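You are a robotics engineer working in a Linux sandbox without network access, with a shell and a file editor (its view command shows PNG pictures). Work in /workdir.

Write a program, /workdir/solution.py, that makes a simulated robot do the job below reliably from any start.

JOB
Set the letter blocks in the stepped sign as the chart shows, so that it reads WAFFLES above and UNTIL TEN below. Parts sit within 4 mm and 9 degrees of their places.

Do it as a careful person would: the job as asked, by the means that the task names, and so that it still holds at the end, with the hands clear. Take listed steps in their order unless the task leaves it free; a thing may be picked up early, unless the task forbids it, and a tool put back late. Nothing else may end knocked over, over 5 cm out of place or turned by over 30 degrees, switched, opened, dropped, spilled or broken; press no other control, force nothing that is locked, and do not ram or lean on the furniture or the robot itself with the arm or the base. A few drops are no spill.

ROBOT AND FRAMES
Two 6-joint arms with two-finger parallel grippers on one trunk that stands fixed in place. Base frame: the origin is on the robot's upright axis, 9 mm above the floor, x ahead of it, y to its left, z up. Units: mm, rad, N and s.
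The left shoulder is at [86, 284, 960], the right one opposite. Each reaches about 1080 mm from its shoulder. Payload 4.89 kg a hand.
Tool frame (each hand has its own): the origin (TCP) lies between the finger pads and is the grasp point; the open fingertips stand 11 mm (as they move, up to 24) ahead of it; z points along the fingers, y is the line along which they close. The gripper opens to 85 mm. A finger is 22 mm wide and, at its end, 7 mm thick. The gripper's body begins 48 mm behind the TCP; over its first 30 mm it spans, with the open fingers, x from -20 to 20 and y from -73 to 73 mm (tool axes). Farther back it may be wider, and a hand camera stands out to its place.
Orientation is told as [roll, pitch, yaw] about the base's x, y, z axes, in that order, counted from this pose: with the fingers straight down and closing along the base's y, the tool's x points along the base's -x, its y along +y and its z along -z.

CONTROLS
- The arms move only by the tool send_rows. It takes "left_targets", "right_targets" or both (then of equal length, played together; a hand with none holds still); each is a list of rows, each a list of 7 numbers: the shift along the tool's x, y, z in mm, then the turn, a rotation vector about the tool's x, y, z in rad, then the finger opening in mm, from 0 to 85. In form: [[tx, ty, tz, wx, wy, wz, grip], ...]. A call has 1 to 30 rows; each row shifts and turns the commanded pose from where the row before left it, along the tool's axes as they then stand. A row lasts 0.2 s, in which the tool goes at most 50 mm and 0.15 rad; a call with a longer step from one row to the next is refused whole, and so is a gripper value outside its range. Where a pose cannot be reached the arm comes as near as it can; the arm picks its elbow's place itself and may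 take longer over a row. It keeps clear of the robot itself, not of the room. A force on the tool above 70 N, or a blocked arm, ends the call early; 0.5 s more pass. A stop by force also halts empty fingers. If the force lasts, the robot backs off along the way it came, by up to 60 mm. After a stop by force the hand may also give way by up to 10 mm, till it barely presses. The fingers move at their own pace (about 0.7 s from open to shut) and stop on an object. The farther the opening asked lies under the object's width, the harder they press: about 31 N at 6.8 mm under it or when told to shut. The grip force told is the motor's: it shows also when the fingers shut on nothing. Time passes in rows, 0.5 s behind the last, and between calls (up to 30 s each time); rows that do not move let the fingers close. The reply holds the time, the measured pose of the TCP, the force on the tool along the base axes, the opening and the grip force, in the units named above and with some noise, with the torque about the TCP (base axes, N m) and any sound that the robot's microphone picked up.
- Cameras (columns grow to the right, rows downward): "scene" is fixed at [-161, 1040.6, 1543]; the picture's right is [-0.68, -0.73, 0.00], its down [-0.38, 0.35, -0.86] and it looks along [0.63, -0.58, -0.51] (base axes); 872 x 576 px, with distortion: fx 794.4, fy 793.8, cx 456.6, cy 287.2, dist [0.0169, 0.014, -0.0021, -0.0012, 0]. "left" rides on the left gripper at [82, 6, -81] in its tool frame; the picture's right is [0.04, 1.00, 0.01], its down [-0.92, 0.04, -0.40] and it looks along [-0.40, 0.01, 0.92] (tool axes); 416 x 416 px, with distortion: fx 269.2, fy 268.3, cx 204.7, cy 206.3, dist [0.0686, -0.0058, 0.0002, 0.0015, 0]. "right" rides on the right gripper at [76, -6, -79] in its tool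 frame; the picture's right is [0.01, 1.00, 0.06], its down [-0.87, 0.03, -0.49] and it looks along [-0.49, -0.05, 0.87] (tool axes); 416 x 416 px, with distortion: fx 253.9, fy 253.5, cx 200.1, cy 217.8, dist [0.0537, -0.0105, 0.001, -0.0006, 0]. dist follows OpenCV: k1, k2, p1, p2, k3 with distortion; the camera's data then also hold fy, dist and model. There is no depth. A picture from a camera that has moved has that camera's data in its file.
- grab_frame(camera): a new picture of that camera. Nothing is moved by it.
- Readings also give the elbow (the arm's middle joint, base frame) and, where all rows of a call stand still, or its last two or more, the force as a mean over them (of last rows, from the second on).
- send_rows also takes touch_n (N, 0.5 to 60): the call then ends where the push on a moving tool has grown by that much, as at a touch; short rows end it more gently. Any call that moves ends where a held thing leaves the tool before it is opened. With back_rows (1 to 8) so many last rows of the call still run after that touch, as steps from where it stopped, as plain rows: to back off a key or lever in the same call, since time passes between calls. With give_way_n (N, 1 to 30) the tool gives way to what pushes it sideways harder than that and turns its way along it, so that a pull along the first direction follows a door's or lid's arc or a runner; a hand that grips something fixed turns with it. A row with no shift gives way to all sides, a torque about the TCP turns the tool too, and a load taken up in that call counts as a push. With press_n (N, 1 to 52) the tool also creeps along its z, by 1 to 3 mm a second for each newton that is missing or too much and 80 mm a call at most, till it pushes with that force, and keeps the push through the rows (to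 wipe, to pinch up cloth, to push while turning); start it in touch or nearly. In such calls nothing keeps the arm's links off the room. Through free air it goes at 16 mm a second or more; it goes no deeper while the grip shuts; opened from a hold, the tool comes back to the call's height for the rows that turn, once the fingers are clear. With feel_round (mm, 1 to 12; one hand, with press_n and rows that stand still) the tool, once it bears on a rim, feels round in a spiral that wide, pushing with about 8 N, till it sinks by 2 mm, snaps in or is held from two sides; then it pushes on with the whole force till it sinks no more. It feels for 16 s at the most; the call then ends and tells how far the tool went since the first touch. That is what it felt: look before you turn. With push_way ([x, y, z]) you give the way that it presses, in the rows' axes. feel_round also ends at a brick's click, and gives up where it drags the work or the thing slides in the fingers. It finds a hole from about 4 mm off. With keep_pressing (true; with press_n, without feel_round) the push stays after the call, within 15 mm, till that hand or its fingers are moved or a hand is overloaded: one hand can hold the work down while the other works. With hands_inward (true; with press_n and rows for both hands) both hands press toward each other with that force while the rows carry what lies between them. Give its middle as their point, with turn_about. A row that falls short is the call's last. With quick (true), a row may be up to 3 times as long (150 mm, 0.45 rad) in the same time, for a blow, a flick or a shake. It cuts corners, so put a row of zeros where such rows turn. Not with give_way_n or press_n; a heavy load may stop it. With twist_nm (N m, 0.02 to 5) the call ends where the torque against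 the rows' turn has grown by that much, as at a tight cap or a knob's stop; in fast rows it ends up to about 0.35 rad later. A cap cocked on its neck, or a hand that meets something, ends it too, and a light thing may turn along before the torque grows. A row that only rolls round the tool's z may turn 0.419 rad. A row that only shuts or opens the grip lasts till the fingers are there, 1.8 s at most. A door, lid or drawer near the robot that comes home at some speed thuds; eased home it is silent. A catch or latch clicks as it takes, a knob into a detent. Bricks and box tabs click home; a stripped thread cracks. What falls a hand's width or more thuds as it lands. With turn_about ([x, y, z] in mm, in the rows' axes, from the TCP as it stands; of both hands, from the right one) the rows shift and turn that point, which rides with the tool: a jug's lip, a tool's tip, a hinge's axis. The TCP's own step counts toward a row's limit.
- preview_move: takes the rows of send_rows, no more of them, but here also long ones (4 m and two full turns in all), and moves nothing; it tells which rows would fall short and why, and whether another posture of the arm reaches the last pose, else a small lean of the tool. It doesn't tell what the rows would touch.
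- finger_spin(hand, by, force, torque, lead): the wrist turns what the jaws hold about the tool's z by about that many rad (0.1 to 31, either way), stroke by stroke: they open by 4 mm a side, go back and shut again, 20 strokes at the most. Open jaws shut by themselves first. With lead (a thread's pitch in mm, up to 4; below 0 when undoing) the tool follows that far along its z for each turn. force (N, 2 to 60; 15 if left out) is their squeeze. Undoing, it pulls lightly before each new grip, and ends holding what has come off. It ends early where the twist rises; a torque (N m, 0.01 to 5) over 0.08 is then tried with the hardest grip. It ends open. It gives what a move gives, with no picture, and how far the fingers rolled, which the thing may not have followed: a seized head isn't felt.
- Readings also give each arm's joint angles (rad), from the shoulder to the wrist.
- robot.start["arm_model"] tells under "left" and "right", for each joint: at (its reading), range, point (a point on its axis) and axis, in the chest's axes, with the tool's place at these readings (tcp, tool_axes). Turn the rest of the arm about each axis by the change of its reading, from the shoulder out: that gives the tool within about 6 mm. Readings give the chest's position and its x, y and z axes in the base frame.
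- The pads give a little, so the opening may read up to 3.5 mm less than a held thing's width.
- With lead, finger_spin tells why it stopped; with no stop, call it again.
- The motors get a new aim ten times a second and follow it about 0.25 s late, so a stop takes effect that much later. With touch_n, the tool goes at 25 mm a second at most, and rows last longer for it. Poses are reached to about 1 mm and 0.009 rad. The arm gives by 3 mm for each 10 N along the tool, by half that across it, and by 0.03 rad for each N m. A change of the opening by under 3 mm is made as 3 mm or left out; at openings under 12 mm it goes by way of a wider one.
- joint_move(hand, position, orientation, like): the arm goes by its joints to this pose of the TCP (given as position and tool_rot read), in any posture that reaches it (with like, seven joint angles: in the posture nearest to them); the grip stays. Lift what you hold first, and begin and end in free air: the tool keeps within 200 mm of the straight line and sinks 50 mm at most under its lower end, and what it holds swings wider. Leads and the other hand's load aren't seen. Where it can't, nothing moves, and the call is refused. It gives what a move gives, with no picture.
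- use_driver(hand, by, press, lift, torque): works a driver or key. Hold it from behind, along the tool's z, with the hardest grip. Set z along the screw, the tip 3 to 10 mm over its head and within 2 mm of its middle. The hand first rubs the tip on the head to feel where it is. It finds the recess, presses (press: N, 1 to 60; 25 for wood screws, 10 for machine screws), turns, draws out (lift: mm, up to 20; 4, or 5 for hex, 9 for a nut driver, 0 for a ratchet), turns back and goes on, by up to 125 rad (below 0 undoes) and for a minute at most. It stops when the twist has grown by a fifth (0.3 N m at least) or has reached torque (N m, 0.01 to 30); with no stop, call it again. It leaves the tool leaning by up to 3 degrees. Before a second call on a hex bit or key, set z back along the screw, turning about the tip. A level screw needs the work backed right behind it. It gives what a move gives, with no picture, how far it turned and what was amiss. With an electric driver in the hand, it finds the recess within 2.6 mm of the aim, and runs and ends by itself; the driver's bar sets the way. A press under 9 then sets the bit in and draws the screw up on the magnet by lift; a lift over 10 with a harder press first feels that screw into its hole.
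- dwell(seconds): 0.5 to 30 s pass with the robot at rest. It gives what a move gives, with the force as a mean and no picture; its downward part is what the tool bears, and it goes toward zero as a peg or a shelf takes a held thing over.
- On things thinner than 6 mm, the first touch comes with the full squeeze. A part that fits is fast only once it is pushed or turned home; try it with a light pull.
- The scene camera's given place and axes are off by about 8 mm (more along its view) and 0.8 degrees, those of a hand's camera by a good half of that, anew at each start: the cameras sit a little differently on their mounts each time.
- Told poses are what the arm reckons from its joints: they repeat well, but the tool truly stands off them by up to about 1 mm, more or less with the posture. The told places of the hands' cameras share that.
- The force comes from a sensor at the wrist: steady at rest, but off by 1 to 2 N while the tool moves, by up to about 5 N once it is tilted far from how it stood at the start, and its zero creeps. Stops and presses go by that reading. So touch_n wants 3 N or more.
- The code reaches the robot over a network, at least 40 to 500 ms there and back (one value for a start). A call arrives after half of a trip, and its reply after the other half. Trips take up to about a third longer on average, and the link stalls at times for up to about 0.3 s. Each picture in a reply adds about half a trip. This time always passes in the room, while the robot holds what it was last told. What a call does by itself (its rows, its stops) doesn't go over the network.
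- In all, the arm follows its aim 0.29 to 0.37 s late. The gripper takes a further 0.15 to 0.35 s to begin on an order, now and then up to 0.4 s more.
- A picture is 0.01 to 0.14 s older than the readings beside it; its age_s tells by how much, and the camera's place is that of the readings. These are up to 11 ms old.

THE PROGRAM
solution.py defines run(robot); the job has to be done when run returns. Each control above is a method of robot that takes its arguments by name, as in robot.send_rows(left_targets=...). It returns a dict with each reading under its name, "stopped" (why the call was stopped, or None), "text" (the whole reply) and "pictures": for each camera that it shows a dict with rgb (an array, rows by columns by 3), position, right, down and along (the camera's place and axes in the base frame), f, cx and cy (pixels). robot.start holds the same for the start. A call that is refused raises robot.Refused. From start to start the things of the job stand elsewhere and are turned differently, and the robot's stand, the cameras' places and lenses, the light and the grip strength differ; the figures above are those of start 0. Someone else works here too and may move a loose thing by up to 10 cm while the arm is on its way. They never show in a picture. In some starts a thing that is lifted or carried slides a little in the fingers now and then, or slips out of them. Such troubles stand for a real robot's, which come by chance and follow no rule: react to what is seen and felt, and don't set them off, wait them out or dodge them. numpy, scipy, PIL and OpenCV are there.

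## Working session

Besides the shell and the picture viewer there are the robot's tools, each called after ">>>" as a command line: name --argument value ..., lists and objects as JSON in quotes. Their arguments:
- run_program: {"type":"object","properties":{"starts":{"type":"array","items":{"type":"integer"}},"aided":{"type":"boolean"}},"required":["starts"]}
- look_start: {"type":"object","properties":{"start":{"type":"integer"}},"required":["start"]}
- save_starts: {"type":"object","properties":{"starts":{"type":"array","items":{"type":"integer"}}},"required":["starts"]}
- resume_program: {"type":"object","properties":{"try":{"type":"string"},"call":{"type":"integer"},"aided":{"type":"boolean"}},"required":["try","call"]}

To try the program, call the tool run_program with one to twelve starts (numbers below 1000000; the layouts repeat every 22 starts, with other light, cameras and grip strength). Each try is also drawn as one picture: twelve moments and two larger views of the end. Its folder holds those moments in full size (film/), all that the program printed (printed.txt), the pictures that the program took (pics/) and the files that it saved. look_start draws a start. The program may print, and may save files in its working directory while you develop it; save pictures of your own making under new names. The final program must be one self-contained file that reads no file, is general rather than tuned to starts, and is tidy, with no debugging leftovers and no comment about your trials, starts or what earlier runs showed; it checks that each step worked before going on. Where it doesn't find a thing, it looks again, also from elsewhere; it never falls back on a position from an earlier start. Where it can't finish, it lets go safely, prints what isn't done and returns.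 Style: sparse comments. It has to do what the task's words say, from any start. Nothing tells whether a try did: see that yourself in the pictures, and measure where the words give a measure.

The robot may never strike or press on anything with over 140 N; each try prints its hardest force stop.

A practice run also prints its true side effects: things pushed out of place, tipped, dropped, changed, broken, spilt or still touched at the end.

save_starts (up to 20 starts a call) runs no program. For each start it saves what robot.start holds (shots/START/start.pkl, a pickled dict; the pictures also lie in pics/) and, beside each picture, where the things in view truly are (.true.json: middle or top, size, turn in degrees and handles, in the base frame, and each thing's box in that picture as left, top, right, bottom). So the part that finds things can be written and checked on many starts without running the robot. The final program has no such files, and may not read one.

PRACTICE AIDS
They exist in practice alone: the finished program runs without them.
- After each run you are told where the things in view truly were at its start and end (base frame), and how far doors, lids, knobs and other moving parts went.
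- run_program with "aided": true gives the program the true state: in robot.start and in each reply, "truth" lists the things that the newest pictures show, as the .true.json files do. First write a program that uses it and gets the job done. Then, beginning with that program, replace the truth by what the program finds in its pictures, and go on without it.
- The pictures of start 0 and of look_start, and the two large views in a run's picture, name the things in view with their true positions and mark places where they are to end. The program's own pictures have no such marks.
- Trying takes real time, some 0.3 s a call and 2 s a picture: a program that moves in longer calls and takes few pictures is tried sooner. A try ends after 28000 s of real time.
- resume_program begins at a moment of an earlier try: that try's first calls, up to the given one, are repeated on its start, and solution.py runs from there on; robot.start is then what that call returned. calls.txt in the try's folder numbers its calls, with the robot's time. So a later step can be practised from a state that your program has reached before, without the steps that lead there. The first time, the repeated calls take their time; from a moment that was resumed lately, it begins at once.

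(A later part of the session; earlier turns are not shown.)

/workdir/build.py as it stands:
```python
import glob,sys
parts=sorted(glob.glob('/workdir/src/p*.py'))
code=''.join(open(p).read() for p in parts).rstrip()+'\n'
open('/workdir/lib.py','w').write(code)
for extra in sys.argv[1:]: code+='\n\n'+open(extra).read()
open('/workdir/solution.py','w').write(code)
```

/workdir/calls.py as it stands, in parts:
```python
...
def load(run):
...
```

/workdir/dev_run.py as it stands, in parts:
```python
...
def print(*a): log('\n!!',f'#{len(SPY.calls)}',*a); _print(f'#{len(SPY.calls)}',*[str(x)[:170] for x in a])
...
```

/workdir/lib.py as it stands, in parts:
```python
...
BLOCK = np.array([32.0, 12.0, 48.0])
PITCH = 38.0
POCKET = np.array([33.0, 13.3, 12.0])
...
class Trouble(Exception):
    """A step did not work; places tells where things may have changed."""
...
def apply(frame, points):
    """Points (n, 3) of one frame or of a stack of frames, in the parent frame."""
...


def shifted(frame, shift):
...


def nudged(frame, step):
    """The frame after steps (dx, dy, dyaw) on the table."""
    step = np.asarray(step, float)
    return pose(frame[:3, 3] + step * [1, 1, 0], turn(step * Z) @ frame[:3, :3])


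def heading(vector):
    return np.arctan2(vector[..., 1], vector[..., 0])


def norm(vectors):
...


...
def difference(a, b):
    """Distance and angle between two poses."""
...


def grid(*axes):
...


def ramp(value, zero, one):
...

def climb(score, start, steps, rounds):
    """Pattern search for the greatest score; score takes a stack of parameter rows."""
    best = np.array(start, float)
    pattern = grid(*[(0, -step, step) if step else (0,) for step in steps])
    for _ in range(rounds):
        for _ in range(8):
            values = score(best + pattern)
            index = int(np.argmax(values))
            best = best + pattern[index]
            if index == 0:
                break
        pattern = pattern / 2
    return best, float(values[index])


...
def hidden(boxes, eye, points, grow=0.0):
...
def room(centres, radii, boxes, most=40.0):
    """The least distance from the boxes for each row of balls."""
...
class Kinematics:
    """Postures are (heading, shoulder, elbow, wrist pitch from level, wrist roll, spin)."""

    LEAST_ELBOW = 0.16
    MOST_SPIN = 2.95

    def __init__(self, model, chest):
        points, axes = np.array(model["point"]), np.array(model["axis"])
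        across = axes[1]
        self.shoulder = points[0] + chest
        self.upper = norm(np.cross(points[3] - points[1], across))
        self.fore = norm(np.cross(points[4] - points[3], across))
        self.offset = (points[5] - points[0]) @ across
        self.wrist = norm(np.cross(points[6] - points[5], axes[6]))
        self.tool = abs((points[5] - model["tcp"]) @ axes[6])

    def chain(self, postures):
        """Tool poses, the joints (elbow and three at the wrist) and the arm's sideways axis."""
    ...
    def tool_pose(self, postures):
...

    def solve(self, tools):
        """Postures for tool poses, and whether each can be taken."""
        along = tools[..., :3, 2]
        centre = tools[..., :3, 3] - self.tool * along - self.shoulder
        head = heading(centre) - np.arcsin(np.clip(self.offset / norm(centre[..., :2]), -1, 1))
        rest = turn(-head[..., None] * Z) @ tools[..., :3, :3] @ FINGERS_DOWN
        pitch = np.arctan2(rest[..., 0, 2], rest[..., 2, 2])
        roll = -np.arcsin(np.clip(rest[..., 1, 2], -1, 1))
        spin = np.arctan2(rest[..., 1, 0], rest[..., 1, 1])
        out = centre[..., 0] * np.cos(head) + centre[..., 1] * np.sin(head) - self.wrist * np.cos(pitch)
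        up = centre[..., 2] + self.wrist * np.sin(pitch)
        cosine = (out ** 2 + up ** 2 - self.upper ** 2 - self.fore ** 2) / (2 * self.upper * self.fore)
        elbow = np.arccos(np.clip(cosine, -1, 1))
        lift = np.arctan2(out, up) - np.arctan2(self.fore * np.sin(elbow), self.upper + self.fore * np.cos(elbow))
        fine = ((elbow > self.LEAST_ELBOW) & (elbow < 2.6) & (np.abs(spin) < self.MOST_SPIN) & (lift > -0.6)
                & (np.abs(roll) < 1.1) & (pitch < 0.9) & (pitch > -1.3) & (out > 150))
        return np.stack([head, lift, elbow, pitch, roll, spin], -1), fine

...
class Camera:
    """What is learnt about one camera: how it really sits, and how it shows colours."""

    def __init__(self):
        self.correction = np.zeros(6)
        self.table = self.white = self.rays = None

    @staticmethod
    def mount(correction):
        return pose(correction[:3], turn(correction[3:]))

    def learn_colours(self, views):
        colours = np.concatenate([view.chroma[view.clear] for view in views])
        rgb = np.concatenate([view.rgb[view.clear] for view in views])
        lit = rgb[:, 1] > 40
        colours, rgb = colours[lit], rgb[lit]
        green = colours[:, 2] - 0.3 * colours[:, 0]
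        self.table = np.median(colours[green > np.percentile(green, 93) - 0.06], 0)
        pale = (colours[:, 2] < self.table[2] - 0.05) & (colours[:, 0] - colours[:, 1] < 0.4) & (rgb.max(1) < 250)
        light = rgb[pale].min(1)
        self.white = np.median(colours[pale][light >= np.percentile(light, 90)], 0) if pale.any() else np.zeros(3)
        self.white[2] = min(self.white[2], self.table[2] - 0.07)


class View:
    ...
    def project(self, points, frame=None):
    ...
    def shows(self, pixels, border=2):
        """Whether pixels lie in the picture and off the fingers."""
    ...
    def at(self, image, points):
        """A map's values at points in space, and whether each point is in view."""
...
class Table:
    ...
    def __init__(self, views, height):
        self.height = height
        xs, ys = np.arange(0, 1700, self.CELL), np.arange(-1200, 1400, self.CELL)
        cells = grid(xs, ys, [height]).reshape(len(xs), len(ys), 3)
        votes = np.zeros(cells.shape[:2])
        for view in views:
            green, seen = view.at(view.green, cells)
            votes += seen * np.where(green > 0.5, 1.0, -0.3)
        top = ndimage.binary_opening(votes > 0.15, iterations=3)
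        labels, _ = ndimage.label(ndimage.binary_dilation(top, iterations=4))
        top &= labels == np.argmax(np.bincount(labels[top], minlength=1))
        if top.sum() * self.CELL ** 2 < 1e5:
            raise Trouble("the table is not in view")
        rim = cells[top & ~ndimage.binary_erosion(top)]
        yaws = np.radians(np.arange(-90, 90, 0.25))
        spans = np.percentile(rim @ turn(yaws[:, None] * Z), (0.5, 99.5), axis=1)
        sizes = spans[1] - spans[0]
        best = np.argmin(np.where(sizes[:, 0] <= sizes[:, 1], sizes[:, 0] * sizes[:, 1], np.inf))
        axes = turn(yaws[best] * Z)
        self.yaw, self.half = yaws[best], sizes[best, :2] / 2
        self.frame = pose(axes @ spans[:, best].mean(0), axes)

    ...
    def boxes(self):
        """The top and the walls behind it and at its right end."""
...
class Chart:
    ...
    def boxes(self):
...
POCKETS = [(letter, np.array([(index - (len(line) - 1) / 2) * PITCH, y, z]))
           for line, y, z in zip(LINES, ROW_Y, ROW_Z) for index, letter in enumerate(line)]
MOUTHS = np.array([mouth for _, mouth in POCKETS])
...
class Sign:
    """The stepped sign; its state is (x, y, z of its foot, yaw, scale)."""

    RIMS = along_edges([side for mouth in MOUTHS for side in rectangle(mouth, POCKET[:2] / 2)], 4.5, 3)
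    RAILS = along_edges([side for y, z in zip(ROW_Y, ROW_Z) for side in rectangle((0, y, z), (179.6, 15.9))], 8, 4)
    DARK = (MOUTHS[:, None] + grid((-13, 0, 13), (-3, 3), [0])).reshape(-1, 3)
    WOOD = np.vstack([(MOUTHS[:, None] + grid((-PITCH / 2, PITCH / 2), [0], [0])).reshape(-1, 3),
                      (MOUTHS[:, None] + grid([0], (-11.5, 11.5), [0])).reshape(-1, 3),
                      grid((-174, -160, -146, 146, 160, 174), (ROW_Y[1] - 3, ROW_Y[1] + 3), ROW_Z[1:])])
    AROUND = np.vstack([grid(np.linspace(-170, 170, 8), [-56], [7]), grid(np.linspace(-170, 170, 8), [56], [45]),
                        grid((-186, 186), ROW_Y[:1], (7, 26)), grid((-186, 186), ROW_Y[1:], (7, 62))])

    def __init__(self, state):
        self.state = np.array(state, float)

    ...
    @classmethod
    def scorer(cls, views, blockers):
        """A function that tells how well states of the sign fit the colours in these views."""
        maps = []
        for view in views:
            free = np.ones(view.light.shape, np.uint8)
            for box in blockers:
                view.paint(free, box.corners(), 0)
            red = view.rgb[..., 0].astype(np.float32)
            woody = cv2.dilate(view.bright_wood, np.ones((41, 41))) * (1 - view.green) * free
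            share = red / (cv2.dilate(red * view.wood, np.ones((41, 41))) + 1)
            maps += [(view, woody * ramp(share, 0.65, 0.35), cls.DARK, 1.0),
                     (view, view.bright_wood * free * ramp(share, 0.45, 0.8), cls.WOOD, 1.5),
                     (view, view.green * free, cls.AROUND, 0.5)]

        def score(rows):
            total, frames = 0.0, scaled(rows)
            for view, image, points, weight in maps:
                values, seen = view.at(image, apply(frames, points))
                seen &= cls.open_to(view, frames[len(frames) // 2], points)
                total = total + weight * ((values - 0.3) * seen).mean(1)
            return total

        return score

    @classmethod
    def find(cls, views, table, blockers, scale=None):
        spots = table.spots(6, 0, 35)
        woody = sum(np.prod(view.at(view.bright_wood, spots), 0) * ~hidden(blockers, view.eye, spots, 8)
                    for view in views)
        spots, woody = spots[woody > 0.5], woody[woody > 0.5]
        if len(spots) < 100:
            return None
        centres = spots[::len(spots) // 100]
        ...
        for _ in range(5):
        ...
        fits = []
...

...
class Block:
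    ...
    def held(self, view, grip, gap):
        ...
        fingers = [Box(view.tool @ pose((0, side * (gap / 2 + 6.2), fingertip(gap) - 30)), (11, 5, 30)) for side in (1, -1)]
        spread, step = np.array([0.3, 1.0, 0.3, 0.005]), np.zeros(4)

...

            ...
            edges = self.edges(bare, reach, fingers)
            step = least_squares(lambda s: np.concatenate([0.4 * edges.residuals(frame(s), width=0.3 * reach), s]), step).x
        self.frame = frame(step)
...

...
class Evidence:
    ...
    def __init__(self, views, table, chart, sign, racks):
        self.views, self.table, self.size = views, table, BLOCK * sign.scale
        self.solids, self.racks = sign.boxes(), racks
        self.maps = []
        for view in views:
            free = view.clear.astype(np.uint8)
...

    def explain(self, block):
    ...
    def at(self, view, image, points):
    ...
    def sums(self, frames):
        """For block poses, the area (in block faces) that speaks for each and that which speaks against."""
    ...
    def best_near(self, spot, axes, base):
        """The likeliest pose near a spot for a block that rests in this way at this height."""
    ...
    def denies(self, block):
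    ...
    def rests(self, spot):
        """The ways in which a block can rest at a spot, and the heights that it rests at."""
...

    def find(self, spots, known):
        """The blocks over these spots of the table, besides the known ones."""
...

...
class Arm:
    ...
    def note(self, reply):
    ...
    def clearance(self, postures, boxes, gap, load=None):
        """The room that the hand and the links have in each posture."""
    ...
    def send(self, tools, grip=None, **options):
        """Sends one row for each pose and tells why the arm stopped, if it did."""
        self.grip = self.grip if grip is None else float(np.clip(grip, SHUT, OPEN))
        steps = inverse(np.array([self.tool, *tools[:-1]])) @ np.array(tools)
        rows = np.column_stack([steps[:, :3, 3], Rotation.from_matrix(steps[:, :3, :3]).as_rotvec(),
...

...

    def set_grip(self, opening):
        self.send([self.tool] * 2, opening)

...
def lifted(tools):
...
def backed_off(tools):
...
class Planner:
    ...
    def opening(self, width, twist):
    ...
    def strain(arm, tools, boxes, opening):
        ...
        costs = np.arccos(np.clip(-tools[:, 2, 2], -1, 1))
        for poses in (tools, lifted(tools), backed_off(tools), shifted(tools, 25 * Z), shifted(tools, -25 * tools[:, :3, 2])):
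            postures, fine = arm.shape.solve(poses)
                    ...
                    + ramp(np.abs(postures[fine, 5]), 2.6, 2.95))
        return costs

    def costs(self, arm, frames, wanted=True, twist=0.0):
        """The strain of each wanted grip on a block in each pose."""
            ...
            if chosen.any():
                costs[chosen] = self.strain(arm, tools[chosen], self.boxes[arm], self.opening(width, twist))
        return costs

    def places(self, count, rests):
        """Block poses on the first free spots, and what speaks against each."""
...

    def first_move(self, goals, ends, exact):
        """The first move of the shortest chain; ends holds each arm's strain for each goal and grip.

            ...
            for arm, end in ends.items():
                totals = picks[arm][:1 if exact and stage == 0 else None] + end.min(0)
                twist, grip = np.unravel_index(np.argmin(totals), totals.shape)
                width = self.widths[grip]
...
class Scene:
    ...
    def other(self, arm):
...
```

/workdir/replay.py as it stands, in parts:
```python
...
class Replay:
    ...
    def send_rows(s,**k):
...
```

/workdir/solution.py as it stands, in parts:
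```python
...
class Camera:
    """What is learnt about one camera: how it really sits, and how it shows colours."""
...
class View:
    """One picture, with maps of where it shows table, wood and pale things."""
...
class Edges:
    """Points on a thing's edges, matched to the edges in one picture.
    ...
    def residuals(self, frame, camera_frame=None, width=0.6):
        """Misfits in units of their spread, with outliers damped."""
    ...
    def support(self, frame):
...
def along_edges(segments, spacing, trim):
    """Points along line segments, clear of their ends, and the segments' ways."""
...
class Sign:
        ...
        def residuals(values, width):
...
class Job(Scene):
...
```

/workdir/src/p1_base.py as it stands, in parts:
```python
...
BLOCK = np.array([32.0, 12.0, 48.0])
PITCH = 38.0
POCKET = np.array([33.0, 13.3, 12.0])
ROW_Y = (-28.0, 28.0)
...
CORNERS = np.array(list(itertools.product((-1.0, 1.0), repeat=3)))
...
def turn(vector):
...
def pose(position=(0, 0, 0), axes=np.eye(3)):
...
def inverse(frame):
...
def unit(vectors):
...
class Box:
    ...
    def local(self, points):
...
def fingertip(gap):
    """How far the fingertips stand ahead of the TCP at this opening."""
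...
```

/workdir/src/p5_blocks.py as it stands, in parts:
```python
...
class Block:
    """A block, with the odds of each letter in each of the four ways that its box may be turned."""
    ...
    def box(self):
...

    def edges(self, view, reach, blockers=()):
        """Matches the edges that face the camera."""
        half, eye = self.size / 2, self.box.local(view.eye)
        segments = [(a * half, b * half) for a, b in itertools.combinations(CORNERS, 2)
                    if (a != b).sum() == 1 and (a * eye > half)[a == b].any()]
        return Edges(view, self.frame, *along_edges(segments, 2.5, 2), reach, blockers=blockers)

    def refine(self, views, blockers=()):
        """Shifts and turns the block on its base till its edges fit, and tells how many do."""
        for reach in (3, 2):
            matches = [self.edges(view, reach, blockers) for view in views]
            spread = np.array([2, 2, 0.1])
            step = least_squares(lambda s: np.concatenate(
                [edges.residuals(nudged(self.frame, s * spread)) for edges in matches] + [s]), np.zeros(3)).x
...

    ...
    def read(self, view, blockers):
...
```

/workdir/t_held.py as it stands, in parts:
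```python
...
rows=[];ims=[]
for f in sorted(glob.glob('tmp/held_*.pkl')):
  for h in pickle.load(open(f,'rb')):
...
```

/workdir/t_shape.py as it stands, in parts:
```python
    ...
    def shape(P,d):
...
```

View /workdir/tmp/m.png

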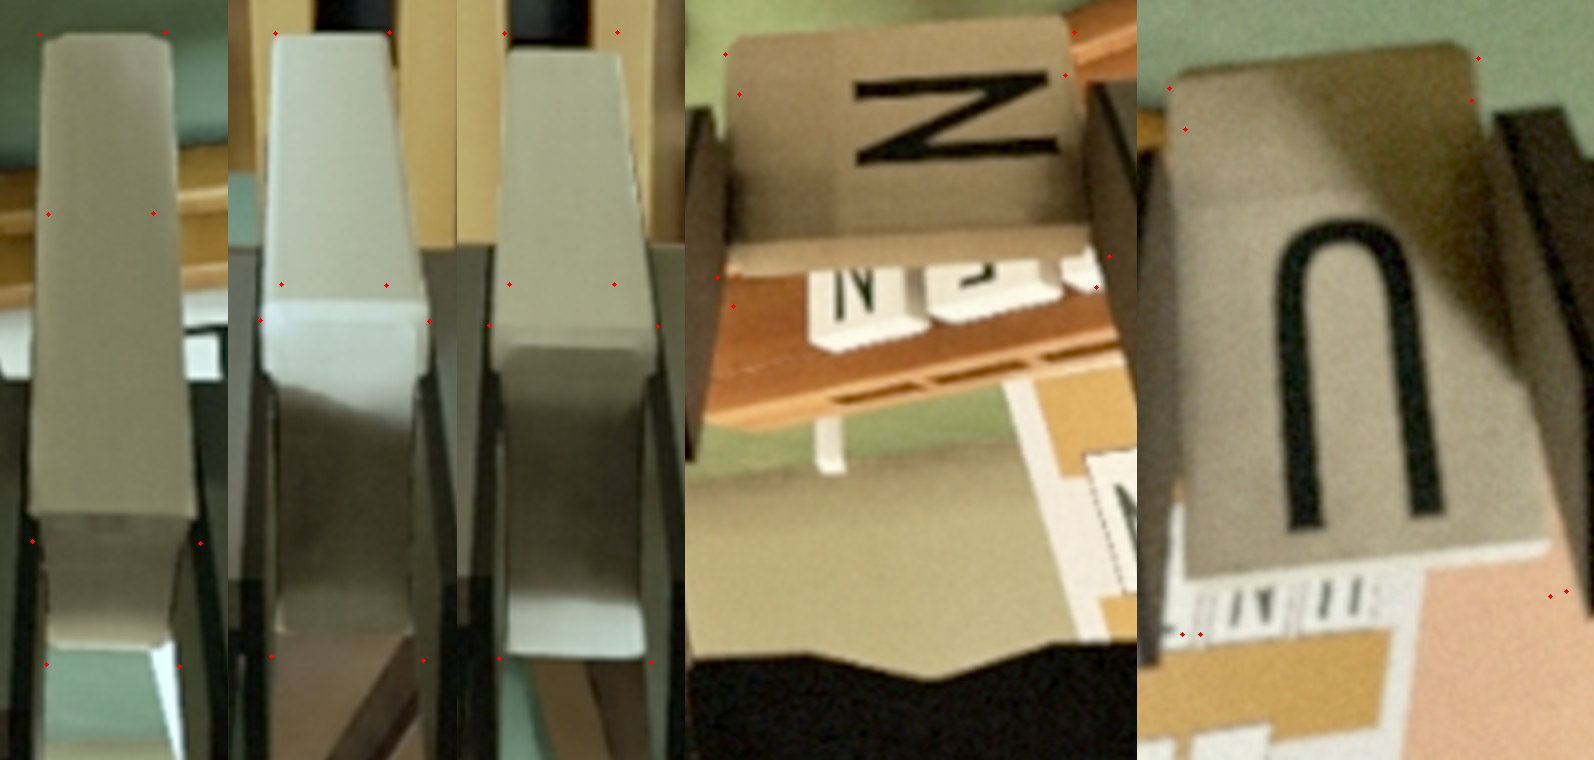

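```bash
cd /workdir && cat > t_heldcol.py <<'E'
from replay import *
import importlib.util,os
run=sys.argv[1]
spec=importlib.util.spec_from_file_location('sol',f'/workdir/runs/{run}/solution.py');m=importlib.util.module_from_spec(spec);spec.loader.exec_module(m)
f=m.Block.held;f2=m.Job.sight;out=[];R=Replay(run)
def rec(view,**k):
    c=view.camera;out.append(dict(i=R.i,pic=R.C[R.i-1][2]['pictures'][R.C[R.i-1][1]],cam=(c.correction,c.table,c.white),tool=view.tool,**k))
def held(s,view,grip,gap):
    rec(view,kind='held',grip=grip,gap=gap,size=s.size);return f(s,view,grip,gap)
def sight(s,b,view):
    a=[a for a in s.arms if a.camera is view.camera][0];f2(s,b,view)
    nx=[c for c in R.C[R.i:R.i+3] if c[0]=='send' and a.name+'_targets' in c[1] and c[1][a.name+'_targets'][-1][6]==0]
    T=lambda r,n:m.pose(r[n+'_position'],m.Rotation.from_euler('xyz',r[n+'_tool_rot']).as_matrix()@m.FINGERS_DOWN)
    if nx: rec(view,kind='sight',frame=b.frame,gap=a.gap,size=b.size,at=T(nx[0][2],a.name))
m.Block.held=held;m.Job.sight=sight
os.chdir('tmp')
try: m.run(R)
except End as e: print(e)
pickle.dump(out,open(f'held_{run}.pkl','wb'));print(len(out))
E
(for r in 013_start1 013_start14; do python3 t_heldcol.py $r 2>/dev/null| tail -1; done) & (for r in 013_start6 013_start12; do python3 t_heldcol.py $r 2>/dev/null | tail -1; done); wait
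python3 - <<'E'
import re
p='src/p5_blocks.py';s=open(p).read()
old=s[s.index('    def edges(self, view, reach, blockers=()):'):s.index('    def refine(')]
new='''    def edges(self, view, reach, blockers=()):
        """Matches the rounded edges that face the camera."""
        core, eye = self.size / 2 - ROUNDING, self.box.local(view.eye)
        segments = []
        for a, b in itertools.combinations(CORNERS, 2):
            facing = (a * eye - core)[a == b]
            if len(facing) == 2 and facing.max() > ROUNDING:
                outward = (a + b) / 2
                outward[a == b] *= unit(np.ones(2) if facing.min() > 0 else np.abs(facing[::-1]))
                segments.append(np.array([a, b]) * core + ROUNDING * outward)
        return Edges(view, self.frame, *along_edges(segments, 2.0, 0.8), reach, blockers=blockers)

'''
open(p,'w').write(s.replace(old,new))
p='src/p1_base.py';s=open(p).read()
open(p,'w').write(s.replace('PITCH = 38.0\n','ROUNDING = 1.5\nPITCH = 38.0\n'))
E
python3 build.py
cat > t_held3.py <<'E'
from scene import *
D=[]
for f in sorted(glob.glob('tmp/held_*.pkl')):
    H=pickle.load(open(f,'rb'))
    for h in H:
        c=Camera();c.correction,c.table,c.white=h['cam'];h['v']=View(h['pic'],c,h['tool'],h['gap'])
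    D+=[(f[-7:-4],a,b) for a,b in zip(H,H[1:]) if a['kind']=='sight' and b['kind']=='held' and b['gap']<15]
def held(b,view,grip,gap,spread):
    bare=copy.copy(view);bare.clear=np.ones_like(view.clear)
    fingers=[Box(view.tool@pose((0,side*(gap/2+6.2),fingertip(gap)-30)),(11,5,30)) for side in(1,-1)]
    step=np.zeros(4)
    def frame(step):
        step=step*spread;return view.tool@pose(step[:3],turn(step[3]*Y))@inverse(grip)
    for reach in(4,2):
        b.frame=frame(step);e=b.edges(bare,reach,fingers)
        step=least_squares(lambda s:np.concatenate([e.residuals(frame(s),width=.3*reach),s]),step).x
    return step*spread,e.support(frame(step))
for r in (0.01,1,1.5,2,2.5):
    lib.ROUNDING=r;R=[]
    for n,a,h in D:
        b=Block(a['frame'],a['size']);s=b.refine([a['v']]);grip=inverse(b.frame)@a['at']
        grip=h['grip']@pose((inverse(h['grip'])@grip)[:3,3]*[1,0,1])
        st,s2=held(b,h['v'],grip,h['gap'],np.array([1.5,1,.1,.001]));R.append((s,s2,st[0],st[1]))
    R=np.array(R);print(r,R[:,:2].mean(0),np.percentile(R[:,2],(5,25,50,75,95)),np.percentile(R[:,3],(5,25,50,75,95)))
    if r==1.5: print(R[:,2].round(1))
E
python3 t_held3.py
```

```text
49
53
60
54
0.01 [0.937 0.785] [-1.016 -0.416 -0.015  0.382  0.642] [-0.469 -0.113  0.026  0.243  0.457]
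1 [0.951 0.798] [-0.745 -0.237  0.093  0.462  0.978] [-0.483 -0.149  0.032  0.242  0.58 ]
1.5 [0.934 0.79 ] [-0.62  -0.265  0.061  0.454  0.88 ] [-0.562 -0.175  0.007  0.249  0.516]
[ 0.3 -0.1  0.2 -0.4  0.4  0.1  0.4 -0.2 -0.3  0.8  1.2 -1.4 -0.1  0.6 -0.5  0.8 -0.7 -0.3  0.1  0.2 -0.  -0.1  0.   0.5  0.7 -0.4  0.1  0.1 -0.3 -0.9  0.3 -0.2 -0.6  0.   0.   0.2 -0.3 -0.3 -0.
  0.6  0.4 -0.3  0.4 -0.3  0.3  0.5 -0.5  0.6 -0.  -0.6 -0.1 -0.1  1.7  0.9 -0.1 -0.4  0.5 -0.1  0.7 -0.3  0.7  0.1  0.8 -0.1  0.4  1.4  0.8 -0.5  0.4  0.4  0.9 -0.5]
2 [0.925 0.786] [-0.654 -0.219  0.092  0.475  1.112] [-0.457 -0.176 -0.015  0.166  0.46 ]
2.5 [0.901 0.781] [-0.904 -0.352  0.128  0.486  1.197] [-0.467 -0.18  -0.018  0.166  0.413]
```

```bash
cd /workdir && cat > ed.py <<'E'
def sub(p,old,new):
    p='/workdir/src/'+p+'.py';s=open(p).read();assert s.count(old)==1,(p,s.count(old),old);open(p,'w').write(s.replace(old,new))
def span(p,a,b,new):
    p='/workdir/src/'+p+'.py';s=open(p).read();assert s.count(a)==1,(p,s.count(a),a);i=s.index(a);j=s.index(b,i+len(a)) if b else len(s);open(p,'w').write(s[:i]+new+s[j:])
E
python3 - <<'E'
from ed import *
sub('p1_base','ROUNDING = 1.5','ROUNDING = 1.3')
sub('p1_base','''    pattern = grid(*[(0, -step, step) if step else (0,) for step in steps])
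''','''    pattern = grid(*[(0, -step, step) if step else (0,) for step in steps])
    pattern = pattern[np.count_nonzero(pattern, 1) <= 3]
''')
span('p1_base','def nudged(','def heading(','''def moved(frame, step):
    """The frame after steps of a shift and a turn about its own origin, both in base axes."""
    return pose(frame[:3, 3] + step[..., :3], turn(step[..., 3:]) @ frame[:3, :3])


def nudged(frame, step):
    """The frame after steps (dx, dy, dyaw) on the table."""
    return moved(frame, step @ np.eye(6)[[0, 1, 5]])


''')
sub('p1_base','LEAST_ELBOW = 0.16','LEAST_ELBOW = 0.11')
sub('p1_base','''        self.tool = abs((points[5] - model["tcp"]) @ axes[6])
''','''        self.tool = abs((points[5] - model["tcp"]) @ axes[6])
        self.span = (self.upper + self.fore) * np.cos(self.LEAST_ELBOW / 2)
''')
sub('p1_base','''    def solve(self, tools):
        """Postures for tool poses, and whether each can be taken."""''','''    def solve(self, tools, short=0.0):
        """The postures nearest to tool poses, and whether each can be taken and falls short by no more than that."""''')
sub('p1_base','elbow = np.arccos(np.clip(cosine, -1, 1))','elbow = np.arccos(np.clip(cosine, -1, np.cos(self.LEAST_ELBOW)))')
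span('p1_base','        fine = ((elbow > self.LEAST_ELBOW)','        return np.stack([head','''        fine = ((np.hypot(out, up) < self.span + short) & (out > 150) & (elbow < 2.6) & (lift > -0.6)
                & (np.abs(spin) < self.MOST_SPIN) & (np.abs(roll) < 1.1) & (pitch < 0.9) & (pitch > -1.3))
''')

# sign
sub('p4_sign','''    DARK = (MOUTHS[:, None] + grid((-13, 0, 13), (-3, 3), [0])).reshape(-1, 3)
''','''    HOLES = MOUTHS[:, None] + grid((-13, 0, 13), (-3, 3), [0])
''')
span('p4_sign','    def scorer(cls','        for view in views:','''    def scorer(cls, views, blockers, filled=()):
        """A function that tells how well states of the sign fit the colours in these views."""
        holes = np.delete(cls.HOLES, list(filled), 0).reshape(-1, 3)
        tops = cls.HOLES[list(filled)].reshape(-1, 3) + (BLOCK[2] - POCKET[2]) * Z
        maps = []
''')
sub('p4_sign','''0.65, 0.35), cls.DARK, 1.0),
''','''0.65, 0.35), holes, 1 - len(filled) / len(POCKETS)),
                     (view, view.pale * free, tops, len(filled) / len(POCKETS)),
''')
sub('p4_sign','''total + weight * ((values - 0.3) * seen).mean(1)''','''total + weight * ((values - 0.3) * seen).sum(1) / max(len(points), 1)''')
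span('p4_sign','    def find(cls','    def edges(','''    def find(cls, views, table, blockers, scale=None, filled=()):
        """The sign that fits these views best, or None if they show too little wood."""
        spots = table.spots(8, 0, 35)
        woody = sum(np.prod(view.at(view.bright_wood, spots), 0) * ~hidden(blockers, view.eye, spots, 8)
                    for view in views)
        spots, woody = spots[woody > 0.5], woody[woody > 0.5]
        if len(spots) < 60:
            return None
        centres, yaws = spots[::len(spots) // 200 + 1], np.arange(0, np.pi, 0.08)
        bars = []
        for yaw in yaws:
            local = np.abs((spots - centres[:, None]) @ turn(yaw * Z)[:, :2])
            bars.append((2.0 * (local < (175, 55)).all(-1) - (local < (215, 95)).all(-1)) @ woody)
        yaw, centre = np.unravel_index(np.argmax(bars), np.shape(bars))
        score, steps = cls.scorer(views, blockers, filled), (3, 3, 0 if scale else 3, 0.02, 0 if scale else 0.012)
        fits = []
        for way in yaws[yaw] + np.array([0, np.pi]):
            tries = grid(np.arange(-60, 61, 6), np.arange(-48, 49, 6), [table.height],
                         way + np.arange(-0.2, 0.21, 0.04), [scale or 0.96])
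            tries[:, :2] = tries[:, :2] @ turn(way * Z)[:2, :2].T + centres[centre, :2]
            for start in tries[np.argsort(-score(tries))[:2]]:
                fits.append(climb(score, cls.counted_off(score, climb(score, start, steps, 1)[0]), steps, 3))
        return cls(max(fits, key=lambda fit: fit[1])[0])

    @staticmethod
    def counted_off(score, state):
        """The best of the states that differ from this one by whole pockets."""
        tries = state + np.outer(np.arange(-4, 5) * PITCH * state[4], (np.cos(state[3]), np.sin(state[3]), 0, 0, 0))
        return tries[np.argmax(score(tries))]

''')

# blocks
span('p5_blocks','    def refine(','    def held(','''    def refine(self, views, blockers=(), askew=False):
        """Shifts and turns the block, on its base unless it lies askew, till its edges fit; tells how many do."""
        spread = np.array([2, 2, 2 * askew, 0.1 * askew, 0.1 * askew, 0.1])
        for reach in (5, 3, 2) if askew else (3, 2):
            matches = [self.edges(view, reach, blockers) for view in views]
            step = least_squares(lambda s: np.concatenate(
                [edges.residuals(moved(self.frame, s * spread), width=0.3 * reach) for edges in matches] + [s]), np.zeros(6)).x
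            self.frame = moved(self.frame, step * spread)
        return np.average([edges.support(self.frame) for edges in matches], weights=[edges.sought + 1 for edges in matches])

''')
sub('p5_blocks','np.array([0.3, 1.0, 0.3, 0.005])','np.array([0.6, 1.0, 0.3, 0.005])')
sub('p5_blocks','[0.4 * edges.residuals(frame(s)','[0.6 * edges.residuals(frame(s)')
sub('p5_blocks','''        self.solids, self.racks = sign.boxes(), racks
''','''        self.solids, self.racks = sign.boxes(), racks
        self.suspects = []
''')
span('p5_blocks','    def find(self, spots, known):',None,'''    def paleness(self, points):
        return sum(self.at(view, image, points) * np.minimum(1, (300 / norm(points - view.eye)) ** 2)
                   for view, image in zip(self.views, self.maps))

    def find(self, spots, known):
        """The blocks that rest over these spots, besides the known ones; what else is pale goes to the suspects."""
        for block in known:
            self.explain(block)
        over_sign = spots[self.solids[0].distance(spots) < 2]
        seeds = np.vstack([spots + height * Z for height in (7, 25, 40)] + [over_sign + height * Z for height in (55, 70, 85, 102)])
        found = []
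        while len(seeds):
            values = self.paleness(seeds)
            seeds, values = seeds[values > 0.5], values[values > 0.5]
            crowd = (norm((seeds[:, None] - seeds)[..., :2]) < 12) @ values
            if crowd.max(initial=0) < 6:
                break
            near = norm((seeds - seeds[np.argmax(crowd)])[:, :2]) < 12
            spot = np.average(seeds, 0, near * values ** 2)
            value, frame = max((self.best_near(spot, *rest) for rest in self.rests(spot)), key=lambda fit: fit[0])
            block = Block(frame, self.size)
            if value > 0.3 and not self.denies(block) and self.sunk(frame[None], self.solids) < 2:
                found.append(block)
                self.explain(block)
            else:
                self.suspects.append(spot)
            seeds = seeds[~near]
        sound = [block for block in found if self.outlined(block, known + found) > 0.55]
        self.suspects[:0] = [block.centre for block in found if block not in sound]
        return sound

    def sunk(self, frames, boxes):
        """How deep a block would be inside the boxes in each pose."""
        return -room(apply(frames, self.POINTS * self.size / 2), np.zeros(len(self.POINTS)), boxes, 0.0)

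    def find_askew(self, spot, known):
        """The block near a point, in whatever way it lies, or None."""
        for block in known:
            self.explain(block)
        points = spot + grid(*[np.arange(-36, 37, 4)] * 3)
        values = self.paleness(points) * (points[:, 2] > self.table.height)
        if values.max() < 1.5:
            return None
        start = pose(points[values > 0.7 * values.max()].mean(0))
        solids = self.solids + self.table.boxes() + [block.box for block in known]

        def score(rows):
            frames = moved(start, rows)
            return np.subtract(*self.sums(frames)) - 0.1 * self.sunk(frames, solids)

        tries = grid([0], [0], [0], *[np.linspace(-1.4, 1.4, 8)] * 3)
        fits = [climb(score, row, (5, 5, 5, 0.25, 0.25, 0.25), 3) for row in tries[np.argsort(-score(tries))[:40:5]]]
        blocks = [Block(moved(start, row), self.size) for row, value in fits if value > 0.3]
        supports = [self.outlined(block, known, True) * (not self.denies(block)) for block in blocks]
        log("askew", spot.round(), np.round([value for _, value in fits], 2), np.round(supports, 2))  # DEV
        return blocks[np.argmax(supports)] if max(supports, default=0) > 0.6 else None

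    def outlined(self, block, blocks, askew=False):
        """Fits a block to its edges in the nearest views and tells how well they bear it out."""
        views = [view for view in self.views if view.shows(view.project(block.centre), 10)]
        views.sort(key=lambda view: norm(view.eye - block.centre))
        blockers = self.solids + [other.box for other in blocks if other is not block]
        return block.refine(views[:5], blockers, askew) if views else 0.0


''')

# arm
span('p6_arm','''        steps = inverse(np.array([self.tool, *tools[:-1]]))''','    def set_grip(','''        for first in range(0, len(tools), 30):
            part = np.array([self.tool, *tools[first:first + 30]])
            steps = inverse(part[:-1]) @ part[1:]
            rows = np.column_stack([steps[:, :3, 3], Rotation.from_matrix(steps[:, :3, :3]).as_rotvec(),
                                    np.full(len(steps), self.grip)])
            try:
                reply = self.robot.send_rows(**{self.name + "_targets": rows.tolist()}, **options)
            except self.robot.Refused as refusal:
                raise Trouble(f"a move was refused: {refusal}") from None
            self.note(reply)
            if reply["stopped"]:
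                return reply["stopped"]
        return None

    def line(self, goal, step=25.0, start=None):
        """Poses along a straight line, drawn in where they are out of reach."""
        start = self.tool if start is None else start
        swing = Rotation.from_matrix(start[:3, :3].T @ goal[:3, :3]).as_rotvec()
        shift = goal[:3, 3] - start[:3, 3]
        count = int(max(norm(shift) / step, norm(swing) / 0.13)) + 1
        shares = np.arange(1, count + 1)[:, None] / count
        tools = pose(start[:3, 3] + shares * shift, start[:3, :3] @ turn(shares * swing))
        return list(self.shape.tool_pose(self.shape.solve(tools)[0]))

    def follow(self, tools, grip=None, **options):
        """Goes through poses in free air and makes sure that the hand has arrived."""
        stopped = self.send(tools, grip, **options)
        if not stopped and norm(self.force) > 15:
            # Rows count from the commanded pose, which lies beyond what the hand has met.
            met, self.tool = self.tool, tools[-1]
            stopped = self.send(self.line(met)) or "it met something"
        distance, angle = difference(self.tool, tools[-1])
        if not stopped and (distance > 3 or angle > 0.03):
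            self.send([self.tool] * 3)
            distance, angle = difference(self.tool, tools[-1])
        if stopped or distance > 8 or angle > 0.08:
            raise Trouble(f"the {self.name} hand did not arrive ({stopped or 'it fell short'})", self.tool[:3, 3])

    def rise(self):
        """Lifts the hand off whatever it touches."""
        self.send(self.line(lifted(self.tool), 15))

''')
span('p6_arm','''        for poses in (tools, lifted(tools)''','        return costs\n\n    def costs','''        for poses, gap, short in ((tools, opening, -1.5), (tools, width, 0), (shifted(tools, 20 * Z), width, -0.5),
                                  (shifted(tools, -25 * tools[:, :3, 2]), opening, 1),
                                  (lifted(tools), width, 25), (backed_off(tools), opening, 25)):
            postures, fine = arm.shape.solve(poses, short)
            costs[~fine] = np.inf
            fine = np.isfinite(costs)
            if fine.any():
                hand, links = arm.clearance(postures[fine], self.boxes[arm], gap)
                costs[fine] += np.where(np.minimum(hand, links) > 0, 0.08, np.inf) * (
                    0.01 + 2 * ramp(hand, 8, 0) + 2 * ramp(links, 40, 0) + ramp(postures[fine, 2], 0.5, 0.16)
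                    + ramp(np.abs(postures[fine, 5]), 2.6, 2.95))
''')
sub('p6_arm','''    @staticmethod
    def strain(arm, tools, boxes, opening):''','''    def strain(self, arm, tools, width, opening):''')
sub('p6_arm','self.strain(arm, tools[chosen], self.boxes[arm], self.opening(width, twist))','self.strain(arm, tools[chosen], width, self.opening(width, twist))')
sub('p6_arm','''    def first_move(self''','''    def aside(self, move, skip):
        """A goal for a block that is already held, on none of the first spots that are to be skipped."""
        goals, costs = self.places(24, 6)
        costs = costs + self.strain(move.arm, goals @ move.grip, move.width, move.opening) + 2 * (goals[:, 2, 2] < 0.9)
        goals, costs = goals.reshape(len(self.spots), -1, 4, 4), costs.reshape(len(self.spots), -1)
        spots = np.flatnonzero(costs.min(1) < costs.min() + 1.5)
        if not len(spots):
            raise Trouble("there is no room to put a block down")
        spot = spots[skip % len(spots)]
        return goals[spot, np.argmin(costs[spot])]

    def first_move(self''')
sub('p6_arm','''                totals = picks[arm][:1 if exact and stage == 0 else None] + end.min(0)
''','''                totals = picks[arm] + end.min(0)
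                if exact and stage == 0:
                    totals[int(block.frame[2, 2] > 0.9999):] = np.inf
''')
E
```

```text
(no output)
```

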